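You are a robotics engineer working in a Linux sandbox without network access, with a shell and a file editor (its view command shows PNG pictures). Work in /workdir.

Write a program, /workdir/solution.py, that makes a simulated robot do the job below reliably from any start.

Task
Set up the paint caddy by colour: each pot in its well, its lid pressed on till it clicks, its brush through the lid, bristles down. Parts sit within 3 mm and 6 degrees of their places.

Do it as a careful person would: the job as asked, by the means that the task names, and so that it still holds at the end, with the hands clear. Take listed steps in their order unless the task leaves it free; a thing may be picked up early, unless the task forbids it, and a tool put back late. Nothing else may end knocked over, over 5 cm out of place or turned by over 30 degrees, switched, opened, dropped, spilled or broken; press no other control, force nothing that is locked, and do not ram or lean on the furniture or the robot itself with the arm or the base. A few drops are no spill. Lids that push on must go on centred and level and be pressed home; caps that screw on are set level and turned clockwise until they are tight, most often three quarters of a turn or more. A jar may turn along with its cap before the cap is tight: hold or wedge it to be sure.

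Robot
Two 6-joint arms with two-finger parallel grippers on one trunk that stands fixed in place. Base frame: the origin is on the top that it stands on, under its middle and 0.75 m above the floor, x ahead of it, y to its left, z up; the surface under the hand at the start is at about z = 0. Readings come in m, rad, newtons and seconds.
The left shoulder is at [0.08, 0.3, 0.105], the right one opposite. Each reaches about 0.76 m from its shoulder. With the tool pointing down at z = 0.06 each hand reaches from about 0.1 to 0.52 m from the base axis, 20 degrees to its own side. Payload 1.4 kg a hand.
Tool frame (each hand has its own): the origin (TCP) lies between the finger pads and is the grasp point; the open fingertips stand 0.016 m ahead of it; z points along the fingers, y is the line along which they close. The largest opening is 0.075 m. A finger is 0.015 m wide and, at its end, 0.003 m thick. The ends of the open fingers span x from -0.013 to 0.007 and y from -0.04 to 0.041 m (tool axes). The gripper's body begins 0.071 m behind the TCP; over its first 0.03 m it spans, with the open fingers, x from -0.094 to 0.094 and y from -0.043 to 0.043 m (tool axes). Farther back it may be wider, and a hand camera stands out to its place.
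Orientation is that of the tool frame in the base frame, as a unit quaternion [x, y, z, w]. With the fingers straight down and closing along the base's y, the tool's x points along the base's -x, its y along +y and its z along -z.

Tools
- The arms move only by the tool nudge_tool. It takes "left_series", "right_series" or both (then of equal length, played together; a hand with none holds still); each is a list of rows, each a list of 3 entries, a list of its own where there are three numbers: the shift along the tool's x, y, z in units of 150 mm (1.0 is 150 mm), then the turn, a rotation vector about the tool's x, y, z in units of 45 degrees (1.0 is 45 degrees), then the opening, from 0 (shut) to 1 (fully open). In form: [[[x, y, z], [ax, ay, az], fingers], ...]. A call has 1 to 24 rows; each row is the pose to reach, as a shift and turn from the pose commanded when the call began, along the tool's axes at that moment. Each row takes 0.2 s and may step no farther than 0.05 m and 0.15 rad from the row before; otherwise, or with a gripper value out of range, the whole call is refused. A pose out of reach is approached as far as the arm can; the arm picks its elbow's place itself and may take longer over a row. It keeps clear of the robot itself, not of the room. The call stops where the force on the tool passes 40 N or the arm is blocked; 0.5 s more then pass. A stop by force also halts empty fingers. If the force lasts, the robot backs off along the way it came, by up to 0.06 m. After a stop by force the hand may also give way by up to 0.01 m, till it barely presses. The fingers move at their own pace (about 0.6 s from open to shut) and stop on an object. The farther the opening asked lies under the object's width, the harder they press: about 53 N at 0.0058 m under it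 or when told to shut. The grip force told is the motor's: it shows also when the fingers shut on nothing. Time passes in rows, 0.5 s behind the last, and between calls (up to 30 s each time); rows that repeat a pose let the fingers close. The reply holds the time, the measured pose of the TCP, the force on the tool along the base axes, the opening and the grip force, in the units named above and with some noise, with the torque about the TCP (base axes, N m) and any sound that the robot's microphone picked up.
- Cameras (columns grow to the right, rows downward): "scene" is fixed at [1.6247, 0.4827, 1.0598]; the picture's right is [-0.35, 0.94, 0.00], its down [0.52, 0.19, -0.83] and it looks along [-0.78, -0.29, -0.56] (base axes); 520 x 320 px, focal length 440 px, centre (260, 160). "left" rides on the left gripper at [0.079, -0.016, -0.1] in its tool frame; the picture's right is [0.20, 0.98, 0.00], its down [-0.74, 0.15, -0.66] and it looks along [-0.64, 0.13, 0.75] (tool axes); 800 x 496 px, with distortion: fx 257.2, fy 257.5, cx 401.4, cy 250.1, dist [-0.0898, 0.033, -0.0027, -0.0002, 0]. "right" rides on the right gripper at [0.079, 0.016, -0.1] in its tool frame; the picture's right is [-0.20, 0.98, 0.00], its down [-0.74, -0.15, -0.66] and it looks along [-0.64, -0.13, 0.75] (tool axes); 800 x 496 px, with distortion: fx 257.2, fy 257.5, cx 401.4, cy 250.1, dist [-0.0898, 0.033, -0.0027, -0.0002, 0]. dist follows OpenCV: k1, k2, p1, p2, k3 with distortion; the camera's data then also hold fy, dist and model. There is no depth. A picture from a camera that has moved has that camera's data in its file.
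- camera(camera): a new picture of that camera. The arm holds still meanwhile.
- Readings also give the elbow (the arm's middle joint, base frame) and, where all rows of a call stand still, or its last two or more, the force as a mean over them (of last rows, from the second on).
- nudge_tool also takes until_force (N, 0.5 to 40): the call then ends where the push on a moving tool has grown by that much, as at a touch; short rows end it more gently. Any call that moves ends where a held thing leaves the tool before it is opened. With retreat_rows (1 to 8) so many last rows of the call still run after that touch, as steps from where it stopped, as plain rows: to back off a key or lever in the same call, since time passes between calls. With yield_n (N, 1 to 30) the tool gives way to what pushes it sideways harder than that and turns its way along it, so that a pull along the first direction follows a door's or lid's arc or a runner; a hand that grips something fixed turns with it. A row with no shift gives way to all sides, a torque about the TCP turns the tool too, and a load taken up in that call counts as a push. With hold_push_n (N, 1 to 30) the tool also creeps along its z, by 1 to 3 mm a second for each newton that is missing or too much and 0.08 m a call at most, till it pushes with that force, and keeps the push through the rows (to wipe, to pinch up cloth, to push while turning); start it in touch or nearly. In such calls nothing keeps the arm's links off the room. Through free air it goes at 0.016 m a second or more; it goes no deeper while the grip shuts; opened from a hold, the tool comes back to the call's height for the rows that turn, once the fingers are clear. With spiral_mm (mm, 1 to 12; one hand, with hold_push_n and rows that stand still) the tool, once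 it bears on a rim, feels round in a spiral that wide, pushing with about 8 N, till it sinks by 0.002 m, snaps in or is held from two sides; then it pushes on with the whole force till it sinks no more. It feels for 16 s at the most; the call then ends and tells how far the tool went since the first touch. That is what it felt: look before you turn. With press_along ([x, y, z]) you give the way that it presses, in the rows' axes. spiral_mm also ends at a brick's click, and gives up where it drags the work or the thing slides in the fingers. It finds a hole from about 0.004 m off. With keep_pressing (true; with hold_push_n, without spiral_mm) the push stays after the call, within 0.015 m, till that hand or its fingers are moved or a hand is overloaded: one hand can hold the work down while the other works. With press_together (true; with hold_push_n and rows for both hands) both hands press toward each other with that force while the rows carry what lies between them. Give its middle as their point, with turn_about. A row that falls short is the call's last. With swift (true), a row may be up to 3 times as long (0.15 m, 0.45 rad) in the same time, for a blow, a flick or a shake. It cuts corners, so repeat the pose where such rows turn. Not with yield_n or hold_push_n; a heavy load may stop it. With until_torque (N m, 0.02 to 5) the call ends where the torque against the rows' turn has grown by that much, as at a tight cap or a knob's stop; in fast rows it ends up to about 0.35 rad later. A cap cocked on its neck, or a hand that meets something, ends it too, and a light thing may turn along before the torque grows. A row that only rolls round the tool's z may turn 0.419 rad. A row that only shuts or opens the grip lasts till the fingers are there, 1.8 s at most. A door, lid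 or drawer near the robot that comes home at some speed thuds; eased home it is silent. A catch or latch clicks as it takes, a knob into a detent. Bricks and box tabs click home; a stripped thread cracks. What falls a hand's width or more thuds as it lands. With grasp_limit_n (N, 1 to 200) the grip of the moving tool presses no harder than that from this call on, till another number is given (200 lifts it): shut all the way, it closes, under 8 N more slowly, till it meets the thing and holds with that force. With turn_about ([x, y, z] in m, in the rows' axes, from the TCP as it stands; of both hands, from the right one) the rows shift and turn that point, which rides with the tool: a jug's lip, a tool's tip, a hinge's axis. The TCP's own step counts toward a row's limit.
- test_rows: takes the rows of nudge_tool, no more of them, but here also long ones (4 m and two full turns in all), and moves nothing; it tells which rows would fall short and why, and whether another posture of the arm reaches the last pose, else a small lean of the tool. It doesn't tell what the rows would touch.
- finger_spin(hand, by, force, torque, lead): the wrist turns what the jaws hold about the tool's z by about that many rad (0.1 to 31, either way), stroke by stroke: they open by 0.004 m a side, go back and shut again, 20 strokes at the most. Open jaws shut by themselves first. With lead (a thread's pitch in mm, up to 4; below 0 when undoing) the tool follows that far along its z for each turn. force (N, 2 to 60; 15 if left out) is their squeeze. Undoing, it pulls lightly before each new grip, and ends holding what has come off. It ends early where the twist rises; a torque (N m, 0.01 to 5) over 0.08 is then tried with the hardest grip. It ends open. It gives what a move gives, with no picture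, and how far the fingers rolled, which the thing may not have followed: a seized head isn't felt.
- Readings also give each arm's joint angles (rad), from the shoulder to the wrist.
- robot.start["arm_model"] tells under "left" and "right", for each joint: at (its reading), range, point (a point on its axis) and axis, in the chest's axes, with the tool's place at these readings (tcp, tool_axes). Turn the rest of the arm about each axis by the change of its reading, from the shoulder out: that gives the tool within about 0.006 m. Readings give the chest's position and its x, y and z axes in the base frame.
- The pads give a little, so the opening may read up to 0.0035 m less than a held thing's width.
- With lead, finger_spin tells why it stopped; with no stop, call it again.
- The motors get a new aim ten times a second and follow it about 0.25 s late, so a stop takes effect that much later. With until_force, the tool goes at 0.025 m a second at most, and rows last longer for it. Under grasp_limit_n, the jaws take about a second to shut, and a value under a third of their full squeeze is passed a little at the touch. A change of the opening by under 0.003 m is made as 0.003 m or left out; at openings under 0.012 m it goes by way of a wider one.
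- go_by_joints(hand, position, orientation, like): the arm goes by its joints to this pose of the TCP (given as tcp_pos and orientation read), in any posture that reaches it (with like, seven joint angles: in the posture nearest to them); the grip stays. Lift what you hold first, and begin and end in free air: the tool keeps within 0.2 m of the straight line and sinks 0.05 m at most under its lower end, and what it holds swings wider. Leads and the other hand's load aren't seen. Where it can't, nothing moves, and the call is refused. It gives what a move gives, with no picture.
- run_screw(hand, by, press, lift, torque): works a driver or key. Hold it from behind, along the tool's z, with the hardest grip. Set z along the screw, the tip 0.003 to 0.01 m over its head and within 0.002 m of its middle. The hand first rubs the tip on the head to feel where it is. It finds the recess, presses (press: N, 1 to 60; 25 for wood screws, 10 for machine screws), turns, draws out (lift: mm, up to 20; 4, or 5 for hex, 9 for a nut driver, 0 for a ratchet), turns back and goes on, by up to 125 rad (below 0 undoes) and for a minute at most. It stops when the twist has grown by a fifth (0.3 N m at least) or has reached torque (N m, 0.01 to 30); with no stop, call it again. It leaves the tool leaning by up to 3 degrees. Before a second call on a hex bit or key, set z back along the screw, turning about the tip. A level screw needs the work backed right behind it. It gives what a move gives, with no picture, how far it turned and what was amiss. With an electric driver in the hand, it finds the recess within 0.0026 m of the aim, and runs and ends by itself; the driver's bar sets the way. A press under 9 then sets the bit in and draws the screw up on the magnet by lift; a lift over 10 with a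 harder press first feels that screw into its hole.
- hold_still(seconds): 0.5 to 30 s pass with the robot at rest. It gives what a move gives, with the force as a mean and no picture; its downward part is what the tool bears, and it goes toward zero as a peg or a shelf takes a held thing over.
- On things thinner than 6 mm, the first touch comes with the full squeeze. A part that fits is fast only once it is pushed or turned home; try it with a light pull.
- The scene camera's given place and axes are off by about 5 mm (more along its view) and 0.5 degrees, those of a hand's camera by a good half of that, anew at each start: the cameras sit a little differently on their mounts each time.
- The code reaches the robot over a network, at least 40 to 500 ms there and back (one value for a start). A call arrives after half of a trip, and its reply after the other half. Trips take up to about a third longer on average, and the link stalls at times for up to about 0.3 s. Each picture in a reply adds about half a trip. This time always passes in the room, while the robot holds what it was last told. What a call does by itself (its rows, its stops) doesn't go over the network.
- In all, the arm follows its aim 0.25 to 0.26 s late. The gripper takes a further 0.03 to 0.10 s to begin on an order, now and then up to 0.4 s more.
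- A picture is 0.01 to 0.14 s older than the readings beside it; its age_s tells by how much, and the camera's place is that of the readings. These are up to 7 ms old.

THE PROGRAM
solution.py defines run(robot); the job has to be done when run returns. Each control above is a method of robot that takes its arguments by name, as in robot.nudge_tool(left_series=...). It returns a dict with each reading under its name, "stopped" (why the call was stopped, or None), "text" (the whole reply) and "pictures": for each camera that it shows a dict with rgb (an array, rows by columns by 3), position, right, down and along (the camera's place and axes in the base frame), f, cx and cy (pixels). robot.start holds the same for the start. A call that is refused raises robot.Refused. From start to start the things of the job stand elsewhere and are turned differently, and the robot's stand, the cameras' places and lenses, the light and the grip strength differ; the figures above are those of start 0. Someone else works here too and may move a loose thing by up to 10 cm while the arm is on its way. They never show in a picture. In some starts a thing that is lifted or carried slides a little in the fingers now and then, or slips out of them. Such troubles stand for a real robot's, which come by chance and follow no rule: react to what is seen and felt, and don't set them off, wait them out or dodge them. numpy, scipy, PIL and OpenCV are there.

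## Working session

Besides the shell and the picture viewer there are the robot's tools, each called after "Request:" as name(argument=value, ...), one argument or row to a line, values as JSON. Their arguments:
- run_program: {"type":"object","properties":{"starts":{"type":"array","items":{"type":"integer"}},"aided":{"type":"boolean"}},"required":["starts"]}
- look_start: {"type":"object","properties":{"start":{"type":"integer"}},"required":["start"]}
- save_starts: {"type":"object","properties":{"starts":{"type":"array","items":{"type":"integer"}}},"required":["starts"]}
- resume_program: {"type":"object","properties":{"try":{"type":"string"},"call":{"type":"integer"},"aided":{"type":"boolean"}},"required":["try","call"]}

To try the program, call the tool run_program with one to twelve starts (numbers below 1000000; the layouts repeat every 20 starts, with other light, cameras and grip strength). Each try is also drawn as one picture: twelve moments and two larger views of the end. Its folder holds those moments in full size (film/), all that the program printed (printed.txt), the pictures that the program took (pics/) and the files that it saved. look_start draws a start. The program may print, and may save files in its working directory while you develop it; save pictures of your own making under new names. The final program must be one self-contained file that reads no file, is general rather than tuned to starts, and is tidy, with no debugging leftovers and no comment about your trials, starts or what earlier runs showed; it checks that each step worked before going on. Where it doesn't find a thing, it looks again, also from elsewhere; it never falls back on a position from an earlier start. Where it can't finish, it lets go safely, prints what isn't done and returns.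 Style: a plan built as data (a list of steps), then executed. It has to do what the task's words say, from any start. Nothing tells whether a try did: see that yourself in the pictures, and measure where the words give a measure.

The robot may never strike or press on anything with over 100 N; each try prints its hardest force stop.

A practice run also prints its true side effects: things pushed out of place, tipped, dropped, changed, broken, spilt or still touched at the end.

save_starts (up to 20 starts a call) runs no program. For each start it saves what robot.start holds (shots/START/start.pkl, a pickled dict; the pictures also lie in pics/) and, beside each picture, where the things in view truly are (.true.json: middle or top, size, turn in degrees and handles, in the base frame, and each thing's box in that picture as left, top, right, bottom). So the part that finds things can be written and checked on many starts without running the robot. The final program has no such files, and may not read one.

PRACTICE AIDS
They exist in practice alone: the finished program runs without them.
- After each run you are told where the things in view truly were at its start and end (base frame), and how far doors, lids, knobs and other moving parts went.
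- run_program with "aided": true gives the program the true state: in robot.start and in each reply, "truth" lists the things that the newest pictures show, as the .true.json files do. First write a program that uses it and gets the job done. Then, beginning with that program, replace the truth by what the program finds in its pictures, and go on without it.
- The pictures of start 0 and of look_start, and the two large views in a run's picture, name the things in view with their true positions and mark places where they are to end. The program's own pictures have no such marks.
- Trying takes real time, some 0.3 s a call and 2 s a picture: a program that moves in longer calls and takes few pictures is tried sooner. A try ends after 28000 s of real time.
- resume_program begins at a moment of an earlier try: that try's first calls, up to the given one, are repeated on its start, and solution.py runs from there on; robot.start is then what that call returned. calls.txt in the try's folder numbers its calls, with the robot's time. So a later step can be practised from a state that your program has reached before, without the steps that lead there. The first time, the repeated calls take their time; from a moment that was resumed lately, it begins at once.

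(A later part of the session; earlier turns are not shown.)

```bash
cd /workdir; cat src/b_vision.py
```

```text
# ---------------------------------------------------------------- seeing

def camera_pose(picture):
    axes = np.transpose([picture["right"], picture["down"], picture["along"]])
    return pose(picture["position"], Rotation.from_matrix(axes).as_matrix())


def colour_labels(image):
    hue, strength, light = cv2.split(cv2.cvtColor(cv2.GaussianBlur(image, (0, 0), 0.7) / 255, cv2.COLOR_RGB2HSV))
    hue = np.where(hue > 330, hue - 360, hue)
    orange = ((hue < 26) & (strength > 0.33)) | ((hue < 33) & (strength > 0.68) & (light > 0.85))
    yellow = (hue > 38) & (hue < 75) & (strength > np.where(hue > 46, 0.33, 0.55))
    tests = [(hue < 9) & (strength > 0.3), (hue > 10) & orange, yellow,
             (hue > 95) & (hue < 165) & (strength > 0.2), (hue > 200) & (hue < 240) & (strength > 0.25),
             (hue > 248) & (hue < 305) & (strength > 0.18)]
    return np.select([test & (light > 0.04) for test in tests], range(6), PLAIN).astype(np.uint8)


class Fit:
    """The motion that brings a model onto the picture, its covariance, and how well the model then matches."""

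    def __init__(self, motion, doubt, matched, visible, total):
        self.motion, self.doubt, self.matched = motion, doubt, matched
        self.support = matched / max(visible, 1)
        self.coverage = visible / max(total, 1)

    def good(self, support=0.7, coverage=0.35):
        return self.support >= support and self.coverage >= coverage and self.matched >= 20


class View:
    """A picture from a hand camera; eye is the camera's pose."""

    def __init__(self, picture, eye):
        rgb = picture["rgb"].astype(np.float32)
        rows, columns = rgb.shape[:2]
        gripper = rgb[int(0.81 * rows):int(0.95 * rows), int(0.4 * columns):int(0.6 * columns)]
        grey = gripper.mean((0, 1)) * (0.96, 1, 0.975)
        self.image = rgb * (grey[1] / grey).astype(np.float32)
        self.labels = colour_labels(self.image)
        self.glare = cv2.GaussianBlur(rgb, (0, 0), 0.7).max(2) > 240  # overexposed: it may be of any colour
        self.labels[:2] = self.labels[-2:] = self.labels[:, :2] = self.labels[:, -2:] = BLIND
        self.focal = np.array([picture["f"], picture.get("fy", picture["f"])])
        self.centre = np.array([picture["cx"], picture["cy"]])
        self.distortion = picture.get("dist", np.zeros(5))
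        self.eye = eye

    def pixels(self, points, eye=None):
        eye = self.eye if eye is None else eye
        local = (points - eye[:3, 3]) @ eye[:3, :3]
        flat = np.clip(local[..., :2] / np.maximum(local[..., 2:], 1e-6), -4, 4)
        flat[local[..., 2] < 0.01] = 4
        x, y = flat[..., 0], flat[..., 1]
        k1, k2, p1, p2, k3 = self.distortion
        r = x * x + y * y
        skew = np.stack([2 * p1 * x * y + p2 * (r + 2 * x * x), p1 * (r + 2 * y * y) + 2 * p2 * x * y], -1)
        return (flat * (1 + r * (k1 + r * (k2 + r * k3)))[..., None] + skew) * self.focal + self.centre

    def label_at(self, pixels):
        """The pixels' labels, and whether they glare."""
        at = np.clip(np.rint(pixels), 0, np.array(self.labels.shape[::-1]) - 1).astype(int)
        labels = self.labels[at[..., 1], at[..., 0]]
        return labels, self.glare[at[..., 1], at[..., 0]] & (labels != BLIND)

    def cover_fingers(self, mount, opening):
        for hull, side in itertools.product(FINGER_HULLS, (-1, 1)):
            corners = self.pixels((hull + [0, opening / 2, 0]) * [1, side, 1], mount)
            shape = cv2.convexHull(np.rint(corners).astype(np.int32))
            cv2.fillConvexPoly(self.labels, shape, BLIND)
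            cv2.polylines(self.labels, [shape], True, BLIND, 3)
        self.labels[int(0.75 * len(self.labels)):] = BLIND

    def edges(self, pixels, normals, colours, window):
        """How far along each normal the colour ends, whether it does, and whether that can be told."""
        offsets = np.arange(-window - 2, window + 2.01, 0.5)
        line = (pixels[:, None] + offsets[:, None] * normals[:, None]).astype(np.float32)
        values = cv2.remap(self.image, line[..., 0], line[..., 1], cv2.INTER_LINEAR)
        labels, glare = self.label_at(line)
        own = labels == colours[:, None]
        hue = unit((values * own[..., None]).sum(1, keepdims=True))
        values = values - 0.7 * hue * dot(values, hue)[..., None]  # shading counts less than a change of colour
        slope = np.linalg.norm(values[:, 6:-2] - values[:, 2:-6], axis=2)
        ends = (own | glare)[:, :-8] & ~own[:, 8:] & (labels[:, 8:] != BLIND)
        score = slope * ends * np.where(glare[:, 8:], 0.15, 1)
        rows, best = np.arange(len(pixels)), np.clip(score.argmax(1), 2, slope.shape[1] - 3)
        best += np.stack([slope[rows, best + k] for k in (-1, 0, 1)]).argmax(0) - 1
        before, peak, after = (slope[rows, best + k] for k in (-1, 0, 1))
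        fine = np.clip((after - before) / (2 * np.maximum(2 * peak - before - after, 1e-6)), -1, 1)
        inside, outside = len(offsets) // 2 - 5, len(offsets) // 2 + 5
        telling = (own | (labels == PLAIN) & ~glare)[:, inside] & (~own & (labels != BLIND))[:, outside]
        return offsets[4:-4][best] + 0.5 * fine, score.max(1) > 2, telling

    def align(self, things, pivot, spread, solids, windows=(10, 5, 3, 3), above=-1.0):
        """Fit the outlines of rigidly joined things, which may turn and shift by about spread in the frame pivot."""
        axes = block_diag(pivot[:3, :3], pivot[:3, :3], 1)
        values, prior = np.zeros(7), axes @ np.diag(np.r_[spread, SWELL] ** -2.0) @ axes.T
        step, swell = values[:6], values[6:]
        about, eye = pose(pivot[:3, 3]), self.eye[:3, 3]
        for window in windows:
            motion = moved(about, step) @ inverse(about)
            parts = [outline(t.kind, (motion @ t.frame)[None], eye, 64) for t in things]
            points, outward = (np.concatenate([part[k][part[2]] for part in parts]) for k in (0, 1))
            colours = np.concatenate([np.full(p[2].sum(), COLOURS.index(t.colour)) for p, t in zip(parts, things)])
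            points = carry(inverse(motion), points)
            total = (points[:, 2] > above).sum()
            keep = ~solids.hide(eye, points) & (points[:, 2] > above)
            points, outward, colours = points[keep], outward[keep], colours[keep]
            if len(points) < 8:
                return Fit(np.eye(4), np.eye(6), 0, 0, 1)
            now = carry(motion, points)
            start, tangent = self.pixels(now), unit(np.cross(outward, now - eye))
            normals = unit(self.pixels(now + 1e-4 * tangent) - start)[:, ::-1] * (1, -1)
            normals *= np.sign(dot(normals, self.pixels(now + 1e-4 * outward) - start))[:, None]
            offsets, found, telling = self.edges(start, normals, colours, window)
            for _ in range(4):
                now = carry(moved(about, step) @ inverse(about), points)
                here = self.pixels(now)
                miss = offsets - dot(here - start, normals) - swell
                slope = np.stack([dot(self.pixels(now + e) - here, normals) for e in 1e-5 * np.eye(3)], 1) / 1e-5
                jacobian = np.c_[np.cross(now - pivot[:3, 3] - step[3:], slope), slope, np.ones(len(now))]
                weight = found / (1 + (miss / (0.2 * window)) ** 2)
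                information = jacobian.T @ (jacobian * weight[:, None])
                values += np.linalg.solve(information + prior, jacobian.T @ (weight * miss) - prior @ values)
        matched = found & (np.abs(miss) < 1.2)
        self.drawn = getattr(self, "drawn", []) + [(here, matched, telling | matched)]  # dbg
        self.swell = swell[0]  # dbg
        doubt = np.linalg.inv(information + prior)[:6, :6]
        return Fit(moved(about, step) @ inverse(about), doubt, matched.sum(), (telling | matched).sum(), total)

    def votes(self, kind, colour, frames, above=-1.0):
        """For each frame, from -1 to 1, how well the colour's pixels agree with the thing being there."""
        points, outward, valid = outline(kind, frames, self.eye[:3, 3], 16)
        valid = valid & (points[..., 2] > above)
        (inside, glare), (outside, _) = (self.label_at(self.pixels(points + d * outward)) for d in (-0.003, 0.003))
        own = COLOURS.index(colour)
        agree = (inside == own) & (outside != own) & (outside != BLIND)
        return ((agree & valid).sum(1) - ((inside == PLAIN) & ~glare & valid).sum(1)) / np.maximum(valid.sum(1), 1)

    def ring_grids(self):
        """Sets of six discs, one of each colour, that lie as the wells do; the likeliest first."""
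        cell = 0.004
        grid = spots(cell, CADDY_TOP)
        labels = self.label_at(self.pixels(grid))[0]
        radius = np.hypot(*np.mgrid[-14:15, -14:15]) * cell
        disc, rim = radius < 0.032, (radius > 0.042) & (radius < 0.054)
        kernel = (disc / disc.sum() - rim / rim.sum()).astype(np.float32)
        discs = []
        for own in range(6):
            match = cv2.filter2D((labels == own).astype(np.float32), -1, kernel, borderType=cv2.BORDER_CONSTANT)
            for _ in range(3):
                _, best, _, (column, row) = cv2.minMaxLoc(match)
                if best > 0.5:
                    discs.append((own, grid[row, column]))
                cv2.circle(match, (column, row), 12, 0, -1)
        grids = []
        for (_, a), (_, b), (_, c) in itertools.permutations(discs, 3):
            along, across = b - a, c - a
            lengths = np.linalg.norm([along, across], axis=1)
            if np.abs(lengths - WELL_PITCH).max() > 0.028 or np.cross(across, along)[2] < 0.85 * lengths.prod():
                continue
            wanted = np.array([a + i * across + j * along for i in range(2) for j in range(3)])
            misses = np.linalg.norm(wanted[:, None] - np.array([d[1] for d in discs]), axis=2)
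            chosen = [discs[k] for k in misses.argmin(1)]
            if misses.min(1).max() < 0.028 and len({d[0] for d in chosen}) == 6:
                grids.append((misses.min(1).sum(), chosen))
        return [chosen for _, chosen in sorted(grids, key=lambda g: g[0])]


def finger_mount(views, mount, opening):
    """The camera's pose on the hand, shifted till the fingers' edges lie where the pictures show them."""
    share = np.linspace(0.08, 0.92, 12)[:, None]
    points = np.concatenate([(a + share * (b - a) + [0, opening / 2, 0]) * [1, side, 1]
                             for side in (-1, 1) for a, b in FINGER_EDGES])
    runs = np.diff(views[0].pixels(points, mount).reshape(6, 12, 2)[:, ::11], axis=1)
    normals = np.repeat(unit(runs[:, 0, ::-1] * (1, -1)), 12, axis=0)
    images = [cv2.GaussianBlur(np.log(view.image + 20), (0, 0), 1.0) for view in views]
    best = np.zeros(3)
    for reach, fine in (((8, 8, 16), 1.0), ((1, 1, 2), 0.25)):
        steps = np.meshgrid(*(np.arange(-r, r + 0.01, fine * r / reach[0]) for r in reach))
        shifts = best + np.stack(steps, -1).reshape(-1, 3) / 1000 @ mount[:3, :3].T
        at = views[0].pixels(points - shifts[:, None], mount)
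        score = 0
        for image in images:
            sides = [(at + d * normals).astype(np.float32) for d in (-1, 1)]
            one, other = (cv2.remap(image, s[..., 0], s[..., 1], cv2.INTER_LINEAR) for s in sides)
            score = score + np.sqrt(np.linalg.norm(one - other, axis=2)).mean(1)
        best = shifts[np.argmax(score)]
    return pose(best) @ mount
```

```bash
cd /workdir; cat src/c_arm.py
```

```text
# ---------------------------------------------------------------- the arms

class Arm:
    """One arm: its kinematics, what has been learnt of its errors, and its moves.

    The robot reads and is commanded in poses that are off by some degrees; true(joints) is the corrected pose.
    """

    JOINTS = [0, 1, 3, 4, 5, 6]
    TRAVEL = np.array([0.4, 0.35, 0.25, 0.2, 0.2, 0.1])  # metres that a radian of each joint counts for
    STIFFNESS = np.array([80, 80, 80, 40, 10, 10])  # N m a radian
    # Joint offsets, sag of three joints, turn and shift of the tool, shift of the base.
    ERROR_SPREAD = np.array([0.02] + [0.04] * 5 + [0.05] * 3 + [0.01] * 3 + [0.003] * 3 + [0.002] * 3)

    def __init__(self, robot, name):
        self.robot, self.name = robot, name
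        model, chest = robot.start["arm_model"][name], np.array(robot.start["chest position"])
        self.zero, self.limits, self.points, axes = (
            np.array(model[key], float)[self.JOINTS] for key in ("at", "range", "point", "axis"))
        self.points, self.axes = self.points + chest, unit(axes)
        self.tool = pose(model["tcp"] + chest, Rotation.from_matrix(np.transpose(model["tool_axes"])).as_matrix())
        wrist = self.points[5] + self.axes[5] * dot(self.points[4] - self.points[5], self.axes[5])
        self.wrist = carry(inverse(self.tool), wrist[None])
        self.links = np.linalg.norm(np.diff(np.vstack([self.points[1:4], wrist]), axis=0), axis=1)
        self.angles_at_zero = self.angles(self.tool)
        self.signs = np.sign(np.diag(self.angles(self.chain(self.zero + 0.01 * np.eye(6))[0]) - self.angles_at_zero))
        self.side = np.sign(self.points[0, 1])
        self.errors, self.offset, self.sightings = np.zeros(len(self.ERROR_SPREAD)), np.eye(4), []
        self.held, self.in_hand, self.grip, self.clicks = None, None, FULL_OPENING, 0
        self.note(robot.start)
        self.command, self.in_step = self.reading, False
        self.mount = self.given_mount = inverse(self.reading) @ camera_pose(robot.start["pictures"][name])

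    def chain(self, joints):
        """The tool's pose and the joints' places."""
        frame, places = np.eye(4), []
        for k, (point, axis) in enumerate(zip(self.points, self.axes)):
            spin = turn(np.multiply.outer(joints[..., k] - self.zero[k], axis))
            frame = frame @ pose(point - spin @ point, spin)
            places.append(carry(frame, point[None])[..., 0, :])
        return frame @ self.tool, np.stack(places, -2)

    def angles(self, frames):
        """The joints' angles but for their zeros and signs; NaN out of reach."""
        wrist = carry(frames, self.wrist)[..., 0, :] - self.points[0]
        heading = np.arctan2(wrist[..., 1], wrist[..., 0])
        axes = turn(np.multiply.outer(-heading, UP)) @ frames[..., :3, :3]
        pitch = np.arctan2(axes[..., 0, 2], -axes[..., 2, 2]) - np.pi / 2
        shoulder = self.points[1] - self.points[0]
        out = np.hypot(wrist[..., 0], wrist[..., 1]) - np.hypot(*shoulder[:2]) - self.links[2] * np.cos(pitch)
        up = wrist[..., 2] - shoulder[2] - self.links[2] * np.sin(pitch)
        upper, fore = self.links[:2]
        cosine = (out ** 2 + up ** 2 - upper ** 2 - fore ** 2) / (2 * upper * fore)
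        bend = np.arccos(np.where(np.abs(cosine) < 1, cosine, np.nan))
        rise = np.arctan2(up, out) + np.arctan2(fore * np.sin(bend), upper + fore * np.cos(bend))
        hinge = np.stack([np.sin(pitch), 0 * pitch, -np.cos(pitch)], -1)
        roll = np.arctan2(dot(hinge, axes[..., 1]), dot(hinge, axes[..., 0]))
        return np.stack([heading, rise, bend, pitch - rise + bend, np.arcsin(axes[..., 1, 2]), roll], -1)

    def joints_for(self, readings):
        return self.zero + self.signs * (self.angles(readings) - self.angles_at_zero)

    def modelled(self, joints, errors):
        tool, places = self.chain(joints)
        middle = (tool[..., None, :3, 3] + places[..., 3:4, :]) / 2
        lever = np.linalg.norm(middle[..., :2] - self.points[0, :2], axis=-1) - np.linalg.norm(
            places[..., 1:4, :2] - self.points[0, :2], axis=-1)
        joints = joints + errors[:6]
        joints[..., 1:4] += errors[6:9] * lever
        return pose(errors[15:]) @ self.chain(joints)[0] @ pose(errors[12:15], turn(errors[9:12]))

    def misses(self, errors, caddy):
        """How badly these errors explain the sightings of the caddy."""
        joints, eyes, seen, weights = (np.array(part) for part in zip(*self.sightings))
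        expected = eyes @ inverse(self.modelled(joints, errors) @ self.mount) @ caddy
        return np.r_[np.ravel(weights @ step_to(expected, seen)[..., None]), errors / self.ERROR_SPREAD]

    def true(self, joints):
        return self.offset @ self.modelled(joints, self.errors)

    def solve(self, goals, margin=0.1):
        """The joints that truly bring the tool to the goals, and whether they keep clear of their limits."""
        readings, lost = goals, False
        for _ in range(4):
            joints = self.joints_for(readings)
            lost = np.isnan(joints).any(-1)
            joints = np.where(lost[..., None], self.zero, joints)
            better = readings @ inverse(self.true(joints)) @ goals
            readings = np.where(lost[..., None, None], readings, better)
        room = np.minimum(joints - self.limits[:, 0], self.limits[:, 1] - joints).min(-1)
        return joints, ~lost & (room > margin) & (self.bend(joints) > 0.15 + 2 * margin)

    def bend(self, joints):
        """How far the elbow is from straight."""
        return (joints[..., 2] - self.zero[2]) * self.signs[2] + self.angles_at_zero[2]

    def balls(self, joints, opening, loaded=True):
        """Centres and radii of balls that fill the hand with its load and, after them, the arm."""
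        camera = self.mount[:3, 3] + (0.003, 0, -0.003)
        boom = np.linspace((-0.01, 0, -0.11), camera, 7)
        balls = [(FINGER_BALLS + [0, opening / 2, 0, 0]) * [1, side, 1, 1] for side in (-1, 1)]
        balls += [BODY_BALLS, np.c_[boom, [0.009] * 6 + [0.018]]]
        if self.held and loaded:
            load = self.held.balls()
            balls.append(np.c_[carry(self.in_hand, load[:, :3]), load[:, 3]])
        balls = np.vstack(balls)
        places = self.chain(joints + self.errors[:6])[1]
        share = np.linspace(0, 1, 7)[:, None]
        links = [places[:, k, None] * (1 - share) + places[:, k + 1, None] * share for k in (1, 2)]
        centres = np.concatenate([carry(self.true(joints), balls[:, :3]), *links, places[:, 4:5]], 1)
        return centres, np.r_[balls[:, 3], [0.036] * 14, 0.04]

    def clearance(self, joints, opening, solids, floor, loaded=True):
        """The least distance from the solids, the floor and the arm's own root, for each row of joints."""
        centres, radii = self.balls(joints, opening, loaded)
        hand, root = centres[:, :-15], centres[:, -15:-8]
        own = np.linalg.norm(hand[:, :, None] - root[:, None], axis=-1).min(2) - 0.04
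        foot = np.hypot(np.linalg.norm(hand[..., :2] - self.points[0, :2], axis=-1),
                        np.maximum(hand[..., 2] - self.points[1, 2], 0)) - 0.055
        near = np.minimum(np.minimum(own, foot), hand[..., 2] - floor) - radii[:-15]
        return np.minimum(near.min(1), (solids.distance(centres) - radii).min(1))

    def note(self, reply):
        rotation = Rotation.from_quat(reply[f"{self.name}_orientation"]).as_matrix()
        self.posture = np.array(reply[f"{self.name}_joint angles"])
        self.read(pose(reply[f"{self.name}_tcp_pos"], rotation))
        self.opening = reply[f"{self.name}_finger_gap"]
        self.force = np.array(reply[f"{self.name}_ft_force"])
        self.clicks += any(sound in str(reply.get("heard")) for sound in ("snap", "click"))

    def read(self, reading):
        self.reading, self.joints = reading, self.joints_for(reading)
        if np.isnan(self.joints).any():
            self.joints = self.posture[self.JOINTS]

    def picture(self):
        picture = self.robot.camera(camera=self.name)["pictures"][self.name]
        self.read(camera_pose(picture) @ inverse(self.given_mount))
        self.offset = np.eye(4)
        return View(picture, self.here @ self.mount)

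    def holding(self):
        dbg("gap %.1f" % mm(self.opening))
        return -0.006 < self.opening - 2 * self.held.radius < 0.003

    @property
    def here(self):
        return self.true(self.joints)

    def play(self, commands):
        """Go through poses in the robot's own terms."""
        while len(commands):
            part, commands = np.array(commands[:24]), commands[24:]
            steps = step_to(inverse(self.command) @ part, np.eye(4))
            rows = [[(s[3:] / 0.15).tolist(), (s[:3] / (np.pi / 4)).tolist(), self.grip / FULL_OPENING] for s in steps]
            reply = self.robot.nudge_tool(**{f"{self.name}_series": rows})
            self.note(reply)
            self.command = part[-1]
            if reply["stopped"] or "out of reach" in reply["text"]:
                self.command, self.in_step = self.reading, False
                raise Trouble(f"the {self.name} arm was stopped: {reply['stopped'] or 'out of reach'}")

    def aim(self, command, pace=0.015):
        """Move the command in a straight line."""
        step = step_to(command, self.command)
        count = int(np.ceil(max(np.linalg.norm(step[3:]) / pace, np.linalg.norm(step[:3]) / 0.08, 1e-9)))
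        self.play(moved(self.command, np.outer(np.arange(1, count + 1) / count, step)))

    def joints_at(self, goal):
        joints, reachable = self.solve(goal, margin=0.0)
        if not reachable:
            raise Trouble(f"the {self.name} arm can't reach")
        return joints

    def glide(self, goal):
        """Move straight to a true pose, give or take the lag of the joints."""
        self.aim(self.chain(self.joints_at(goal))[0])

    def levers(self, point):
        """How a point of the hand moves with each joint."""
        places = carry(self.true(self.joints + 1e-4 * np.eye(7, 6)), point[None])[:, 0]
        return (places[:6] - places[6]) / 1e-4

    def creep(self, goal, point=UP * 0, aside=(0, 0)):
        """Take a short step to a true pose, keeping the lag of the joints so that it cancels.

        On the way a point of the hand is shifted aside, without the shoulder, which sticks the most.
        """
        step = self.joints_at(goal) - self.joints
        step[[0, 2, 3]] += np.linalg.solve(self.levers(point)[[0, 2, 3]].T, (*aside, 0))
        lag = self.joints_for(self.command) - self.joints
        lag[(lag * step < 0) & (np.abs(step) > (0.001, 0.004, 0.004, 0.004, 0.004, 0.004))] = 0
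        self.aim(self.chain(self.joints + lag + step)[0], pace=0.012)

    def press(self, point, force):
        """Push a point of the hand straight down: aim each springy joint as far beyond its place as that takes."""
        self.aim(self.chain(self.joints - force * self.levers(point)[:, 2] / self.STIFFNESS)[0], pace=0.006)

    def follow(self, route):
        """Go through the joint angles of a route, easing in and out at each of them."""
        if not self.in_step:
            orientation = Rotation.from_matrix(self.reading[:3, :3]).as_quat()
            self.command, self.in_step = self.reading, True
            self.note(self.robot.go_by_joints(hand=self.name, position=self.command[:3, 3].tolist(),
                                              orientation=orientation.tolist(), like=self.posture.tolist()))
        commands = []
        for start, end in zip(route, route[1:]):
            poses = self.chain(np.linspace(start, end, 21))[0]
            steps = step_to(poses[1:], poses[:-1])
            need = max(np.linalg.norm(steps[:, 3:], axis=1).max() / 0.026,
                       np.linalg.norm(steps[:, :3], axis=1).max() / 0.08)
            share = np.linspace(0, 1, int(20 * need) + 3)[1:]
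            share = share - 0.5 * np.sin(2 * np.pi * share) / (2 * np.pi)
            commands += list(self.chain(start + np.outer(share, end - start))[0])
        self.play(commands + commands[-1:])

        self.grip = opening
        self.play([self.command])

    def postures(self, azimuths, radii, heights, turns, tilts):
        """The reachable ones of all such postures; angles are in degrees and count toward the other arm."""
        azimuth, radius, height, swing, tilt = np.array(list(itertools.product(azimuths, radii, heights, turns, tilts))).T
        azimuth, yaw = -self.side * np.radians([azimuth, azimuth + swing])
        places = np.c_[self.points[0, :2] + radius[:, None] * np.c_[np.cos(azimuth), np.sin(azimuth)], height]
        joints, reachable = self.solve(pose(places, pointing(yaw, np.radians(tilt))))
        return joints[reachable]

    def sees(self, joints, points):
        """Which of the points lie in the clear part of the picture, for each row of joints."""
        local = carry(inverse(self.true(joints) @ self.mount), points)
        x, y = local[..., 0] / local[..., 2], local[..., 1] / local[..., 2]
        ahead = (local[..., 2] > 0) & (np.linalg.norm(local, axis=-1) < SIGHT)
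        return ahead & (np.abs(x) < 1.1) & (y > -0.8) & (y < -0.15)

    def rate(self, tools, lift, opening, solids):
        """The cost of working at each of the tool poses, coming from and leaving to lift above it."""
        joints, reachable = self.solve(backed(tools[..., None, :, :], np.linspace(0, lift, 4)))
        reachable = reachable.all(-1)
        costs, joints = np.full(reachable.shape, np.inf), joints[reachable]
        if len(joints):
            room = self.clearance(joints.reshape(-1, 6), opening, solids, MAT - 0.012, False).reshape(-1, 4).min(1)
            wrist = joints[:, 0, 4:] - self.limits[4:].mean(1)
            end = np.minimum(joints - self.limits[:, 0], self.limits[:, 1] - joints).min((1, 2))
            bend = self.bend(joints).min(1)
            strain = dot(wrist, wrist * (2.0, 0.4)) + 0.05 / end + 0.3 / bend ** 2
            costs[reachable] = np.where(room > 0.004, 0.04 / np.clip(room, 0.004, 0.02) + strain, np.inf)
        return costs

    def route(self, goal, solids, floor):
        """Joint angles to go through on a clear way to the goal."""
        def room(joints):
            return self.clearance(joints, max(self.opening, self.grip), solids, floor)

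        def clear(a, b):
            length = distance(*self.true(np.array([a, b]))[:, :3, 3]) + 0.1 * np.abs(b - a).max()
            joints = np.linspace(a, b, int(length / 0.014) + 3)
            from_ends = distance(self.true(joints)[:, None, :3, 3], self.true(ends)[:, :3, 3])
            return (room(joints) > np.minimum((at_ends + 0.15 * from_ends).min(1), 0.018)).all()

        ends = np.array([self.joints, goal])
        at_ends = np.minimum(room(ends), 0.018) - 0.003
        if clear(*ends):
            return ends
        random = np.random.default_rng(0)
        for scatter in (0.15, 0.3, 0.5):
            vias = ends[0] + np.outer(random.uniform(-0.2, 1.2, 500).clip(0, 1), ends[1] - ends[0])
            vias += scatter * random.normal(size=vias.shape) * (0.7, 1, 1, 1, 0.5, 0.5)
            vias = vias[((vias > self.limits[:, 0] + 0.1) & (vias < self.limits[:, 1] - 0.1)).all(1)]
            vias = vias[self.bend(vias) > 0.35]
            nodes = np.vstack([ends, vias[room(vias) > 0.022][:90]])
            costs = distance(nodes[:, None] * self.TRAVEL, nodes * self.TRAVEL) + 0.05
            checked = set()
            for _ in range(250):
                lengths, onward = dijkstra(costs, indices=1, return_predecessors=True)
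                if np.isinf(lengths[0]):
                    break
                path = [0]
                while path[-1] != 1:
                    path.append(onward[path[-1]])
                for a, b in zip(path, path[1:]):
                    if (a, b) not in checked and not clear(nodes[a], nodes[b]):
                        costs[a, b] = costs[b, a] = 0
                        break
                    checked.add((a, b))
                else:
                    return nodes[path]
        raise Trouble(f"no clear way for the {self.name} arm")
```

```bash
cd /workdir; cat src/c2_table.py
```

```text
# ---------------------------------------------------------------- the table

class Table:
    """What is known of the caddy and the parts, and how pictures add to it."""

    def __init__(self):
        self.caddy, self.layout, self.sleeves = None, None, {}
        self.parts = {(kind, colour): Thing(kind, colour) for kind in KINDS for colour in COLOURS}

    def rings(self, caddy, layout=None):
        return [Thing("ring", colour, caddy @ pose(well)) for colour, well in zip(layout or self.layout, WELLS)]

    def seat(self, thing):
        """Where the foot of a part belongs."""
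        well = carry(self.caddy, WELLS)[self.layout.index(thing.colour)]
        return np.r_[well[:2], SEAT[thing.kind]]

    def home(self, thing):
        if thing.frame is None or thing.carried or (thing.kind == "lid" and not thing.clicked):
            return False
        return distance(thing.frame[:3, 3], self.seat(thing)) < 0.005 and lean(thing.frame) < 3.5

    def beneath(self, thing):
        """The parts that have to be home before this one."""
        return [self.parts[kind, thing.colour] for kind in KINDS[:KINDS.index(thing.kind)]]

    def solids(self, *without):
        solids = [POLE] if self.caddy is None else [POLE, (raised(self.caddy, -CADDY_HALF[2]), CADDY_HALF, False)]
        things = [*self.parts.values(), *self.sleeves.values()]
        return Solids(solids + [t.solid() for t in things if t.frame is not None and t not in without])

    def spot_caddy(self, view):
        """The caddy's pose as the picture has it, found from nothing but the rings' colours."""
        for discs in view.ring_grids()[:6]:
            layout, centres = [COLOURS[d[0]] for d in discs], np.array([d[1] for d in discs])
            if self.layout not in (None, layout):
                continue
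            across = centres[3:].mean(0) - centres[:3].mean(0)
            frame = pose(centres.mean(0), turn(UP * np.arctan2(across[1], across[0])))

            def misses(step):
                wells = carry(moved(frame, step), WELLS)
                return np.r_[np.ravel(view.pixels(wells) - view.pixels(centres)), 3 * step / LOOSE]

            frame = moved(frame, least_squares(misses, np.zeros(6), x_scale=LOOSE).x)
            fit = view.align(self.rings(frame, layout), frame, LOOSE, Solids([POLE]))
            dbg("spot", layout, desc(fit.motion @ frame), fit)
            if fit.good(0.7, 0.6) and lean(fit.motion @ frame) < 10:
                self.layout = layout
                return fit.motion @ frame
        return None

    def sight(self, arm, joints, view, guess):
        """Note where the picture has the caddy, as evidence of the arm's errors."""
        solids = self.solids() if guess is self.caddy else Solids([POLE])
        fit = view.align(self.rings(guess), guess, LOOSE / 5, solids)
        dbg("sight", arm.name, fit, "off", mm(step_to(fit.motion @ guess, guess)))
        if not fit.good(0.7, 0.1):
            return False
        noise = fit.doubt + np.diag(SLACK ** 2)
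        arm.sightings.append((joints, view.eye, fit.motion @ guess, np.linalg.cholesky(np.linalg.inv(noise)).T))
        return True

    def calibrate(self, arms):
        """Fit the errors of the arms and the caddy's place to all sightings."""
        def caddy(values):
            return pose((*values[:2], CADDY_TOP), turn(UP * values[2]))

        def misses(values):
            return np.concatenate([arm.misses(errors, caddy(values))
                                   for arm, errors in zip(arms, np.split(values[3:], len(arms)))])

        start = np.r_[self.caddy[:2, 3], np.arctan2(self.caddy[1, 0], self.caddy[0, 0])]
        values = least_squares(misses, np.concatenate([start] + [arm.errors for arm in arms]), x_scale=0.01).x
        self.caddy = caddy(values)
        for arm, errors in zip(arms, np.split(values[3:], len(arms))):
            arm.errors = errors

    def anchor(self, arm, view):
        """Correct the arm's idea of its own pose by the rings in view."""
        if not self.sight(arm, arm.joints, view, self.caddy):
            return False
        arm.errors = least_squares(arm.misses, arm.errors, args=(self.caddy,), x_scale=0.01, loss="soft_l1").x
        view.eye = arm.here @ arm.mount
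        fit = view.align(self.rings(self.caddy), arm.here, SLACK, self.solids(), (3, 3))
        arm.offset = inverse(fit.motion)
        view.eye = arm.here @ arm.mount
        return True

    def hidden_below(self, kind, frame):
        """The height below which a part can't be seen where it is."""
        if kind == "lid" or lean(frame) > 20:
            return -1.0
        if self.on_caddy(frame[:3, 3]):
            return MOUTH[kind] + 0.004
        return SLEEVE_TOP + 0.004 if kind == "brush" else -1.0

    def on_caddy(self, points, margin=0.0):
        local = (points - self.caddy[:3, 3]) @ self.caddy[:3, :3]
        return (np.abs(local[..., :2]) < np.add(CADDY_HALF[:2], margin)).all(-1)

    def match(self, view, thing, frame, spread, windows=(10, 5, 3, 3)):
        """The part's pose in the picture, from a guess at it, and the fit."""
        probe = Thing(thing.kind, thing.colour, frame)
        above = self.hidden_below(thing.kind, frame)
        fit = view.align([probe], pose(probe.middle), spread, self.solids(thing), windows, above)
        return fit.motion @ frame, fit

    def locate(self, view, thing, guess):
        """Like match, but a part is taken to stand upright on the mat unless it plainly doesn't."""
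        if distance(guess[:3, 3], self.seat(thing)) < 0.01:
            return self.match(view, thing, pose(self.seat(thing)), SEATED[thing.kind], (6, 4, 3, 3))
        if thing.kind == "brush" and lean(guess) < 20:
            return self.match(view, thing, pose((*guess[:2, 3], MAT)), STANDING, (10, 5, 3, 3))
        frame, fit = self.match(view, thing, guess, FREE)
        foot = Thing(thing.kind, frame=frame if fit.good() else guess).middle * (1, 1, 0) + MAT * UP
        upright, check = self.match(view, thing, pose(foot), STANDING, (8, 4, 3))
        if fit.good(0.8) and (fit.matched > 1.12 * check.matched or not check.good()):
            return frame, fit
        return upright, check

    def search(self, views, thing, around, reach):
        """The pose of a part that stands on the mat within reach of a place, or None."""
        feet = spots(0.004, MAT).reshape(-1, 3)
        feet = feet[(distance(feet[:, :2], around[:2]) < reach) & ~self.on_caddy(feet, thing.radius - 0.006)]
        probes = [(0, 0, 0.11)] if thing.kind == "brush" else [(x, 0, thing.height / 2) for x in (-0.012, 0.012)]
        own = COLOURS.index(thing.colour)
        near = np.array([distance(feet, view.eye[:3, 3]) < SIGHT for view in views])
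        likely = np.zeros_like(near)
        for view, close, hits in zip(views, near, likely):
            labels, glare = view.label_at(view.pixels(feet[close, None] + probes))
            hits[close] = (labels == own).any(1) & ((labels == own) | glare).all(1)
        some, others = likely.any(0), self.solids(thing, *self.sleeves.values())
        some[some] = others.distance(feet[some] + UP * thing.height / 2) > thing.radius / 2
        if not some.any():
            return None
        frames, likely = pose(feet[some]), likely[:, some]
        votes = np.zeros(likely.shape)
        for view, hits, row in zip(views, likely, votes):
            if hits.any():
                row[hits] = view.votes(thing.kind, thing.colour, frames[hits], self.hidden_below(thing.kind, frames[0]))
        score = votes.sum(0)
        for _ in range(3):
            best = score.argmax()
            foot = frames[best, :3, 3]
            if score[best] < 0.3:
                break
            worth = [votes[k, best] / distance(view.eye[:3, 3], foot) for k, view in enumerate(views)]
            frame, fit = self.locate(views[np.argmax(worth)], thing, frames[best])
            dbg("search", thing, mm(foot), votes[:, best], "->", desc(frame), fit)
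            if fit.good(0.75 if score[best] < 1.5 else 0.6, 0.6):
                return frame
            score[distance(frames[:, :3, 3], foot) < 0.02] = -np.inf
        return None

    def recheck(self, view, thing, guess):
        """Whether the picture shows the part about where it is guessed to be; one that is plainly gone is forgotten."""
        frame, fit = self.locate(view, thing, guess)
        if self.on_caddy(guess[:3, 3]): dbg("check", thing, desc(pose(-self.seat(thing)) @ frame), fit)  # dbg
        if fit.good(0.65, 0.45):
            self.record(thing, frame)
            return True
        if fit.coverage > 0.5 and fit.support < 0.4:
            if thing.frame is not None: dbg("GONE", thing, fit)  # dbg
            thing.frame = None
        return False

    def track(self, view, around, reach):
        """Check the loose parts within reach of a place against the picture; gives those that it shows."""
        loose, seen = [t for t in self.parts.values() if not (self.home(t) or t.carried)], []
        for thing in loose:
            guess = pose(self.seat(thing)) if thing.frame is None else thing.frame
            if distance(guess[:2, 3], around[:2]) < reach and self.recheck(view, thing, guess):
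                seen.append(thing)
        for thing in loose:
            if thing not in seen and (thing.frame is None or thing.kind != "brush"):
                frame = self.search([view], thing, around, reach)
                if frame is not None:
                    self.record(thing, frame)
                    seen.append(thing)
        return seen

    def record(self, thing, frame):
        if thing.last_seen is not None and not thing.carried and distance(Thing(thing.kind, frame=frame).middle, thing.last_seen) > 0.008: dbg("MOVED", thing, mm(thing.last_seen), "->", desc(frame))  # dbg
        thing.frame = frame
        thing.last_seen = thing.middle
        if thing.kind == "brush" and lean(frame) < 6 and not self.on_caddy(thing.middle):
            self.sleeves[thing.colour] = Thing("sleeve", frame=pose((*thing.middle[:2], MAT)))

    def measure_load(self, arm, view):
        """Measure how the held part sits in the fingers; gives whether that worked."""
        thing, pinch = arm.held, arm.here @ pose(PINCH)
        thing.frame = arm.here @ arm.in_hand
        for again in (False, True):
            if again:
                slips = np.array([(0, a, 0, x, 0, z) for a in np.arange(-0.9, 0.91, 0.06)
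                                  for x in np.arange(-12, 13, 3) / 1000 for z in np.arange(-12, 25, 3) / 1000])
                frames = pinch @ moved(np.eye(4), slips) @ inverse(pinch) @ thing.frame
                thing.frame = frames[view.votes(thing.kind, thing.colour, frames).argmax()]
            fit = view.align([thing], pinch, PINCHED[thing.kind], Solids([POLE]))
            dbg("load", thing, fit, "swell %.2f" % getattr(view, "swell", 0), "slip", mm(step_to(inverse(pinch) @ fit.motion @ thing.frame @ inverse(arm.in_hand) @ pose(PINCH), np.eye(4))))
            if fit.good(0.7, 0.25):
                thing.frame = fit.motion @ thing.frame
                arm.in_hand = inverse(arm.here) @ thing.frame
                return True
        thing.frame = arm.here @ arm.in_hand
        return False
```

```bash
cd /workdir; cat src/d_job.py
```

```text
# ---------------------------------------------------------------- the job

class Job:
    YAWS = np.radians(np.arange(-180, 180, 7.5))
    TILTS = np.radians(np.arange(5, 46, 5))

    def __init__(self, robot):
        self.robot, self.table = robot, Table()
        self.arms = [Arm(robot, name) for name in ("left", "right")]
        self.surveyed, self.mat, self.working, self.lookouts = False, None, None, {}
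        for arm in self.arms:
            joints = arm.postures(range(-60, 101, 16), np.arange(0.14, 0.5, 0.05), [0.21], (-40, 0, 40), (14, 24, 34))
            self.lookouts[arm] = joints[arm.clearance(joints, FULL_OPENING, Solids([POLE]), 0.17) > 0.015]

    # Getting about and looking.

    def go(self, arm, joints):
        floor = MAT + size("pot" if self.surveyed else "brush")[1]
        arm.offset = np.eye(4)
        route = arm.route(joints, self.table.solids(arm.held), floor - 0.005)
        dbg("go", arm.name, len(route), mm(arm.true(route)[:, :3, 3]).round().tolist())
        arm.follow(route)

    def park(self, arm):
        self.go(arm, arm.postures([-25], [0.27], [0.21], [0], [22])[0])

    def travel(self, arm, joints):
        """Go there, with the other arm out of the way."""
        if self.working not in (None, arm):
            self.park(self.working)
        self.working = arm
        self.go(arm, joints)

    def travel_to(self, arm, tool):
        arm.offset = np.eye(4)
        joints, reachable = arm.solve(tool, margin=0.03)
        if not reachable:
            raise Trouble(f"the {arm.name} arm can't reach")
        self.travel(arm, joints)

    def look(self, arm):
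        """Take a picture, and correct the arm's idea of its pose by it."""
        view = arm.picture()
        view.cover_fingers(arm.mount, arm.opening + 0.002 * bool(arm.held))
        if arm.held:
            self.table.measure_load(arm, view)
        self.table.anchor(arm, view)
        dbg(later(view))
        return view

    def lookout(self, arms, points, used=()):
        """The arm and the posture that show the most of the points, unlike the postures used so far."""
        choices = []
        for arm in arms:
            joints = self.lookouts[arm]
            near = distance(arm.true(joints)[:, None, :3, 3], points)
            worth = (arm.sees(joints, points) * (1 - near)).sum(1)
            for old in used:
                worth *= np.minimum(distance(joints, old) / 1.2, 1)
            choices.append((worth.max(), arm, joints[worth.argmax()]))
        return max(choices, key=lambda choice: choice[0])[1:]

    def survey(self):
        """Look the table over, calibrate both arms on the caddy, and find the parts."""
        table, shots = self.table, []

        def shoot(arm, joints):
            self.travel(arm, joints)
            view = arm.picture()
            shots.append((arm, arm.joints, view))
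            return shots[-1]

        def sight(arm, joints, view, trusting):
            view.eye = arm.true(joints) @ arm.mount
            view.cover_fingers(arm.mount, FULL_OPENING)
            guess = table.caddy if trusting else table.spot_caddy(view)
            if guess is not None and table.sight(arm, joints, view, guess):
                table.caddy = guess if table.caddy is None else table.caddy
                table.calibrate([a for a in self.arms if a.sightings])

        for arm in self.arms:
            heading = np.arctan2(-arm.here[1, 0], -arm.here[0, 0])
            arm.glide(pose((*arm.here[:2, 3], 0.21), pointing(heading, np.radians(26))))
        for arm in self.arms:
            unseen = spots(0.03, MAT).reshape(-1, 3)
            unseen = unseen[(unseen[:, 1] * arm.side > -0.1) & (np.abs(distance(unseen, arm.points[0]) - 0.33) < 0.25)]
            tour = []
            for _ in range(3):
                tour.append(self.lookout([arm], unseen)[1])
                unseen = unseen[~arm.sees(tour[-1], unseen)]
            own = [shoot(arm, joints) for joints in sorted(tour, key=lambda joints: joints[0] * arm.side)]
            arm.mount = finger_mount([shot[2] for shot in own], arm.mount, FULL_OPENING)
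            dbg("mount", mm(arm.mount[:3, 3]))
            for shot in own:
                sight(*shot, trusting=False)
        for arm in self.arms[::-1]:
            used = [shot[1] for shot in shots if shot[0] is arm]
            for count in range(7):
                if count >= 2 and len(arm.sightings) >= 3:
                    break
                wells = carry(pose((0.35, 0, CADDY_TOP)) if table.caddy is None else table.caddy, WELLS)
                used.append(self.lookout([arm], wells, used)[1])
                sight(*shoot(arm, used[-1]), trusting=bool(arm.sightings))
        if not all(arm.sightings for arm in self.arms):
            raise Trouble("the caddy wasn't found")
        for arm, joints, view in shots:
            if not any(joints is sighting[0] for sighting in arm.sightings):
                sight(arm, joints, view, trusting=True)
        for arm, joints, view in shots:
            view.eye = arm.true(joints) @ arm.mount
        dbg("caddy", desc(table.caddy), table.layout, [mm(a.errors) for a in self.arms])
        for thing in table.parts.values():
            frame = table.search([shot[2] for shot in shots], thing, table.caddy[:3, 3], np.inf)
            if frame is not None:
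                table.record(thing, frame)
        dbg([keep(shot[2]) for shot in shots])
        for thing in table.parts.values():
            self.find(thing)
        self.surveyed = True
        feet = [t.frame[:2, 3] for t in table.parts.values() if t.frame is not None and lean(t.frame) < 6]
        corners = carry(table.caddy, np.array([(x, y, 0) for x in (-1, 1) for y in (-1, 1)]) * CADDY_HALF)
        self.mat = cv2.convexHull(np.float32(feet + list(corners[:, :2])))

    def find(self, thing):
        """Look for a part whose place isn't known, from ever new places; gives whether it is known now."""
        used = []
        for reach in (0.12, 0.12, 0.2, 0.2, 0.35, 0.35):
            if thing.frame is not None:
                break
            kin = [t.last_seen for t in self.table.parts.values() if t.kind == thing.kind and t.last_seen is not None]
            around = np.mean(kin or [self.table.caddy[:3, 3]], axis=0) if thing.last_seen is None else thing.last_seen
            points = spots(0.03, MAT).reshape(-1, 3)
            arm, joints = self.lookout(self.arms, points[distance(points[:, :2], around[:2]) < reach], used)
            used.append(joints)
            dbg("find", thing)
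            self.travel(arm, joints)
            self.table.track(self.look(arm), around, reach + 0.05)
        return thing.frame is not None

    # Choosing how.

    def rate_grips(self, arm, thing, frame, lift):
        """The least cost for each tilt of gripping the part at this frame, and the yaw that gives it."""
        tools = frame @ grip_on(thing.kind, self.YAWS[None], self.TILTS[:, None])
        costs = arm.rate(tools, lift, GRIP_OPENING[thing.kind], self.table.solids(thing))
        return costs.min(1) + ((np.degrees(self.TILTS) - BEST_TILT[thing.kind]) / 18) ** 2, self.YAWS[costs.argmin(1)]

    def choose(self, thing):
        """The arm and grip for the part's next move, and where to; by way of the mat if no arm can do it all."""
        seat = self.table.seat(thing)
        if thing.kind != "pot":
            seat[:2] = self.table.beneath(thing)[-1].frame[:2, 3]
        picks = {arm: self.rate_grips(arm, thing, thing.frame, LIFT) for arm in self.arms}
        puts = {arm: self.rate_grips(arm, thing, pose(seat), hover(thing, seat))[0] for arm in self.arms}
        choices = []

        def offer(arm, foot, costs, extra):
            total = picks[arm][0] + costs + extra
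            k = total.argmin()
            choices.append((total[k], arm, grip_on(thing.kind, picks[arm][1][k], self.TILTS[k]), foot, k))

        for arm in self.arms:
            offer(arm, seat, puts[arm], 1.5 * (arm is not self.working))
        if min(choice[0] for choice in choices) > 22 and thing.kind != "brush":
            for first, second in itertools.product(self.arms, repeat=2):
                if np.isfinite(picks[first][0].min() + puts[second].min()):
                    for foot in self.free_spots(thing, first, second):
                        there = {arm: self.rate_grips(arm, thing, pose(foot), LIFT)[0] for arm in {first, second}}
                        offer(first, foot, there[first], (there[second] + puts[second]).min())
        cost, arm, grip, foot, k = min(choices, key=lambda choice: choice[0])
        dbg("choose", thing, desc(thing.frame), arm.name, "cost %.1f" % cost, "tilt", np.degrees(self.TILTS[k]).round(), "yaw", np.degrees(picks[arm][1][k]).round(), "relay" if foot is not seat else "", mm(foot))
        return (arm, grip, foot) if np.isfinite(cost) else None

    def free_spots(self, thing, *arms):
        """A few free places on the mat, the nearest to the arms first."""
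        feet = spots(0.015, MAT).reshape(-1, 3)
        feet = feet[[cv2.pointPolygonTest(self.mat, (x, y), True) > 0 for x, y, _ in feet.tolist()]]
        feet = feet[self.table.solids().distance(feet + 0.01 * UP) > thing.radius + 0.016]
        reach = np.max([np.abs(distance(feet, arm.points[0]) - 0.33) for arm in arms], axis=0)
        chosen = []
        for foot in feet[reach.argsort()]:
            if len(chosen) < 10 and all(distance(foot, other) > 0.035 for other in chosen):
                chosen.append(foot)
        return chosen

    # Handling.

    def lower(self, arm, goal, point, entry, tolerance, stride):
        """Lower the tool onto a goal pose, keeping a point of the hand on its plumb line.

        From entry above the goal on, it may meet something; gives how far above the goal it ends.
        """
        def off():
            return carry(arm.here, point[None])[0] - carry(goal, point[None])[0]

        def sink(height):
            arm.creep(raised(arm.here, height - off()[2]), point, -off()[:2])
            dbg("   sink %.1f" % mm(height), mm(off()), mm(step_to(arm.here, goal)[:3]), arm.force)

        if off()[2] > entry + 0.032:
            arm.glide(raised(goal, entry + 0.024))
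            dbg("   glide", mm(off()), mm(step_to(arm.here, goal)[:3]), arm.force)
        free = arm.force[2]
        for _ in range(8):
            gap, askew = off()[2] - entry, np.linalg.norm(step_to(goal, arm.here)[:3])
            if arm.force[2] > free + 2 * TOUCH:
                return off()[2]
            if gap < 0.002 or (gap < 0.008 and np.linalg.norm(off()[:2]) < tolerance):
                break
            if gap > 0.012 and askew > 0.01:
                arm.creep(raised(goal, entry + gap - 0.006))
                dbg("   turn", mm(off()), mm(step_to(arm.here, goal)[:3]), arm.force)
            else:
                sink(entry + max(0.55 * gap, 0.0015))
        free = arm.force[2]
        for _ in range(int(entry / stride) + 6):
            if off()[2] < 0.0012 or arm.force[2] > free + TOUCH:
                break
            sink(max(off()[2] - stride, 0))
        return off()[2]

    def pick(self, arm, thing, grip):
        entry = thing.height - GRIP_HEIGHT[thing.kind] + 0.009
        planned, arm.grip = thing.frame @ grip, GRIP_OPENING[thing.kind]
        self.travel_to(arm, raised(planned, entry + 0.028))
        if thing not in self.table.track(self.look(arm), thing.middle, 0.13):
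            thing.frame = None
            raise Trouble("it isn't where it was")
        tool = thing.frame @ grip
        change = step_to(tool, planned)
        dbg("pick", thing, desc(thing.frame), "change", mm(change), "hand off", mm(step_to(arm.here, tool)))
        room = arm.clearance(arm.solve(tool[None])[0], arm.grip, self.table.solids(thing), 0.0)[0]
        if np.linalg.norm(change[3:]) > 0.015 or np.linalg.norm(change[:3]) > 0.15 or room < 0.002:
            raise Trouble("things have moved")
        if self.lower(arm, tool, PINCH, entry, 0.002, 0.012) > 0.004:
            raise Trouble("the fingers met something")
        in_hand = inverse(arm.here) @ thing.frame
        arm.set_grip(0.0)
        axis = unit(in_hand[:3, 2] * (1, 0, 1))
        held_at = carry(in_hand, UP[None] * GRIP_HEIGHT[thing.kind])[0] * (1, 0, 1)
        arm.in_hand = standing(held_at - axis * GRIP_HEIGHT[thing.kind], axis)
        arm.held, thing.carried = thing, True
        self.check_grip(arm)
        arm.glide(raised(arm.here, LIFT))
        self.check_grip(arm)

    def check_grip(self, arm):
        if not arm.holding():
            raise Trouble("it isn't in the fingers")

    def line_up(self, arm, foot):
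        """Bring the held part upright above a place, and measure it there; gives the frame that it is to have."""
        thing = arm.held
        lift = hover(thing, foot)
        for _ in range(3):
            frames = pose(foot, turn(np.outer(self.YAWS, UP)))
            costs = arm.rate(frames @ inverse(arm.in_hand), lift, GRIP_OPENING[thing.kind], self.table.solids(thing))
            if np.isinf(costs.min()):
                raise Trouble("it can't be put there as it is held")
            frame, before = frames[costs.argmin()], arm.in_hand
            self.travel_to(arm, raised(frame, lift) @ inverse(before))
            self.check_grip(arm)
            self.look(arm)
            change = step_to(arm.in_hand, before)
            if arm.in_hand is not before and np.linalg.norm(change[:3]) < 0.1 and np.linalg.norm(change[3:]) < 0.012:
                break
        dbg("hover", thing, desc(pose(-foot) @ arm.here @ arm.in_hand), truth(thing, self.table))
        return frame

    def insert(self, arm, foot):
        """Lower the held part into a place, trying again beside it where it meets an edge."""
        thing = arm.held
        for aside in ASIDE:
            tool = self.line_up(arm, foot + aside) @ inverse(arm.in_hand)
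            left = self.lower(arm, tool, arm.in_hand[:3, 3], mouth(thing, foot) - foot[2], 0.0006, STRIDE[thing.kind])
            dbg("left %.1f" % mm(left), thing, "BLOCKED" * int(left >= JAMMED[thing.kind]))
            self.check_grip(arm)
            if left < JAMMED[thing.kind]:
                return
            arm.glide(raised(arm.here, hover(thing, foot) - left))
        raise Trouble("it doesn't go in")

    def press_on(self, arm, clicks):
        """Press the held lid ever harder, till the arm has heard more than so many clicks."""
        top = carry(arm.in_hand, UP[None] * arm.held.height)[0]
        for force in PRESS:
            if arm.clicks > clicks:
                break
            arm.press(top, force)
            dbg("press", force, desc(pose(-self.table.seat(arm.held)) @ arm.here @ arm.in_hand), arm.force, arm.clicks)
        arm.press(top, 2)
        arm.held.clicked = arm.clicks > clicks

    def let_go(self, arm):
        thing, arm.held = arm.held, None
        self.table.record(thing, arm.here @ arm.in_hand)
        thing.carried = False
        arm.set_grip(GRIP_OPENING[thing.kind])
        arm.glide(raised(arm.here, thing.height - GRIP_HEIGHT[thing.kind] + 0.04))

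    def put(self, arm, foot):
        """Put the held part into a place, and see that it is there."""
        thing, clicks = arm.held, arm.clicks
        self.insert(arm, foot)
        if thing.kind == "lid" and foot[2] > MAT:
            self.press_on(arm, clicks)
        self.let_go(arm)
        seen = self.table.recheck(self.look(arm), thing, thing.frame)
        dbg("placed", thing, seen, "home", self.table.home(thing), truth(thing, self.table))
        if not seen:
            thing.frame = None

    def set_down(self, arm):
        """Put a part that can't go home on the mat, or else let it go where it meets something."""
        thing = arm.held
        sleeve = self.table.sleeves.get(thing.colour) if thing.kind == "brush" else None
        for foot in [sleeve.frame[:3, 3]] if sleeve else self.free_spots(thing, arm)[:4]:
            with suppress(Trouble, self.robot.Refused):
                if arm.held and arm.holding():
                    self.put(arm, foot)
        if arm.held and arm.holding():
            drop = (arm.here @ arm.in_hand)[2, 3] - MAT
            with suppress(Trouble, self.robot.Refused):
                self.lower(arm, raised(arm.here, -drop), arm.in_hand[:3, 3], drop, 0.002, 0.008)
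            self.let_go(arm)

    def recover(self, arm):
        """After trouble, get the hand empty, open and clear."""
        with suppress(Trouble, self.robot.Refused):
            if arm.held and arm.holding():
                self.set_down(arm)
        with suppress(Trouble, self.robot.Refused):
            if arm.held:
                thing, arm.held = arm.held, None
                self.table.record(thing, arm.here @ arm.in_hand)
                thing.frame, thing.carried = None, False
                arm.set_grip(GRIP_OPENING[thing.kind])
            arm.glide(raised(arm.here, np.clip(0.2 - arm.here[2, 3], 0.01, 0.05)))

    # The steps.

    def set_up(self, thing):
        """Bring a part home."""
        for _ in range(5):
            if self.table.home(thing) or not all(map(self.table.home, self.table.beneath(thing))):
                return
            try:
                if not self.find(thing):
                    return
                if not self.table.home(thing):
                    move = self.choose(thing)
                    if move is None:
                        return
                    arm, grip, foot = move
                    self.pick(arm, thing, grip)
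                    self.put(arm, foot)
                    dbg(checkpoint(self))
            except (Trouble, self.robot.Refused) as trouble:
                print(f"{thing}: {trouble}")
                dbg("TROUBLE", checkpoint(self))
                self.recover(self.working)

    def inspect(self):
        """Look the caddy over, and forget the place of whatever is no longer in it."""
        arm, joints = self.lookout([self.working], carry(self.table.caddy, WELLS))
        self.travel(arm, joints)
        view = self.look(arm)
        for colour in COLOURS:
            stack = [t for t in (self.table.parts[kind, colour] for kind in KINDS) if self.table.home(t)]
            for thing in stack[1:] or stack:
                fit = self.table.locate(view, thing, thing.frame)[1]
                dbg("inspect", thing, fit)
                if fit.coverage > 0.5 and fit.support < 0.4:
                    thing.frame = None

    def plan(self):
        """All pots, then the lids, then the brushes; of each kind the far row first."""
        def order(thing):
            x, y, _ = self.table.seat(thing) - self.table.caddy[:3, 3]
            return KINDS.index(thing.kind), x < 0, y

        parts = sorted(self.table.parts.values(), key=order)
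        if ONLY: parts = [p for p in parts if p.colour in ONLY]  # dbg
        return [(self.set_up, thing) for thing in parts] + [(self.inspect,)]

    def undone(self):
        if ONLY: return [str(t) for t in self.table.parts.values() if t.colour in ONLY and not self.table.home(t)]  # dbg
        return [str(thing) for thing in self.table.parts.values() if not self.table.home(thing)]


def mouth(thing, foot):
    """The height from which on a part may meet something on its way down to a place."""
    if foot[2] > MAT:
        return MOUTH[thing.kind]
    return SLEEVE_TOP if thing.kind == "brush" else MAT + 0.008


def hover(thing, foot):
    """How far above its place a part is brought before it is lowered."""
    return HOVER[thing.kind] - foot[2]


ONLY = None  # dbg


def run(robot):
    job = Job(robot)
    try:
        job.survey()
        plan = job.plan()
        for _ in range(3):
            if job.undone():
                for action, *arguments in plan:
                    action(*arguments)
    except (Trouble, robot.Refused) as trouble:
        print(f"Stopped: {trouble}.")
    with suppress(Trouble, robot.Refused):
        job.park(job.working)
    print(f"Not done: {', '.join(job.undone())}." if job.undone() else "The caddy is set up.")
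```

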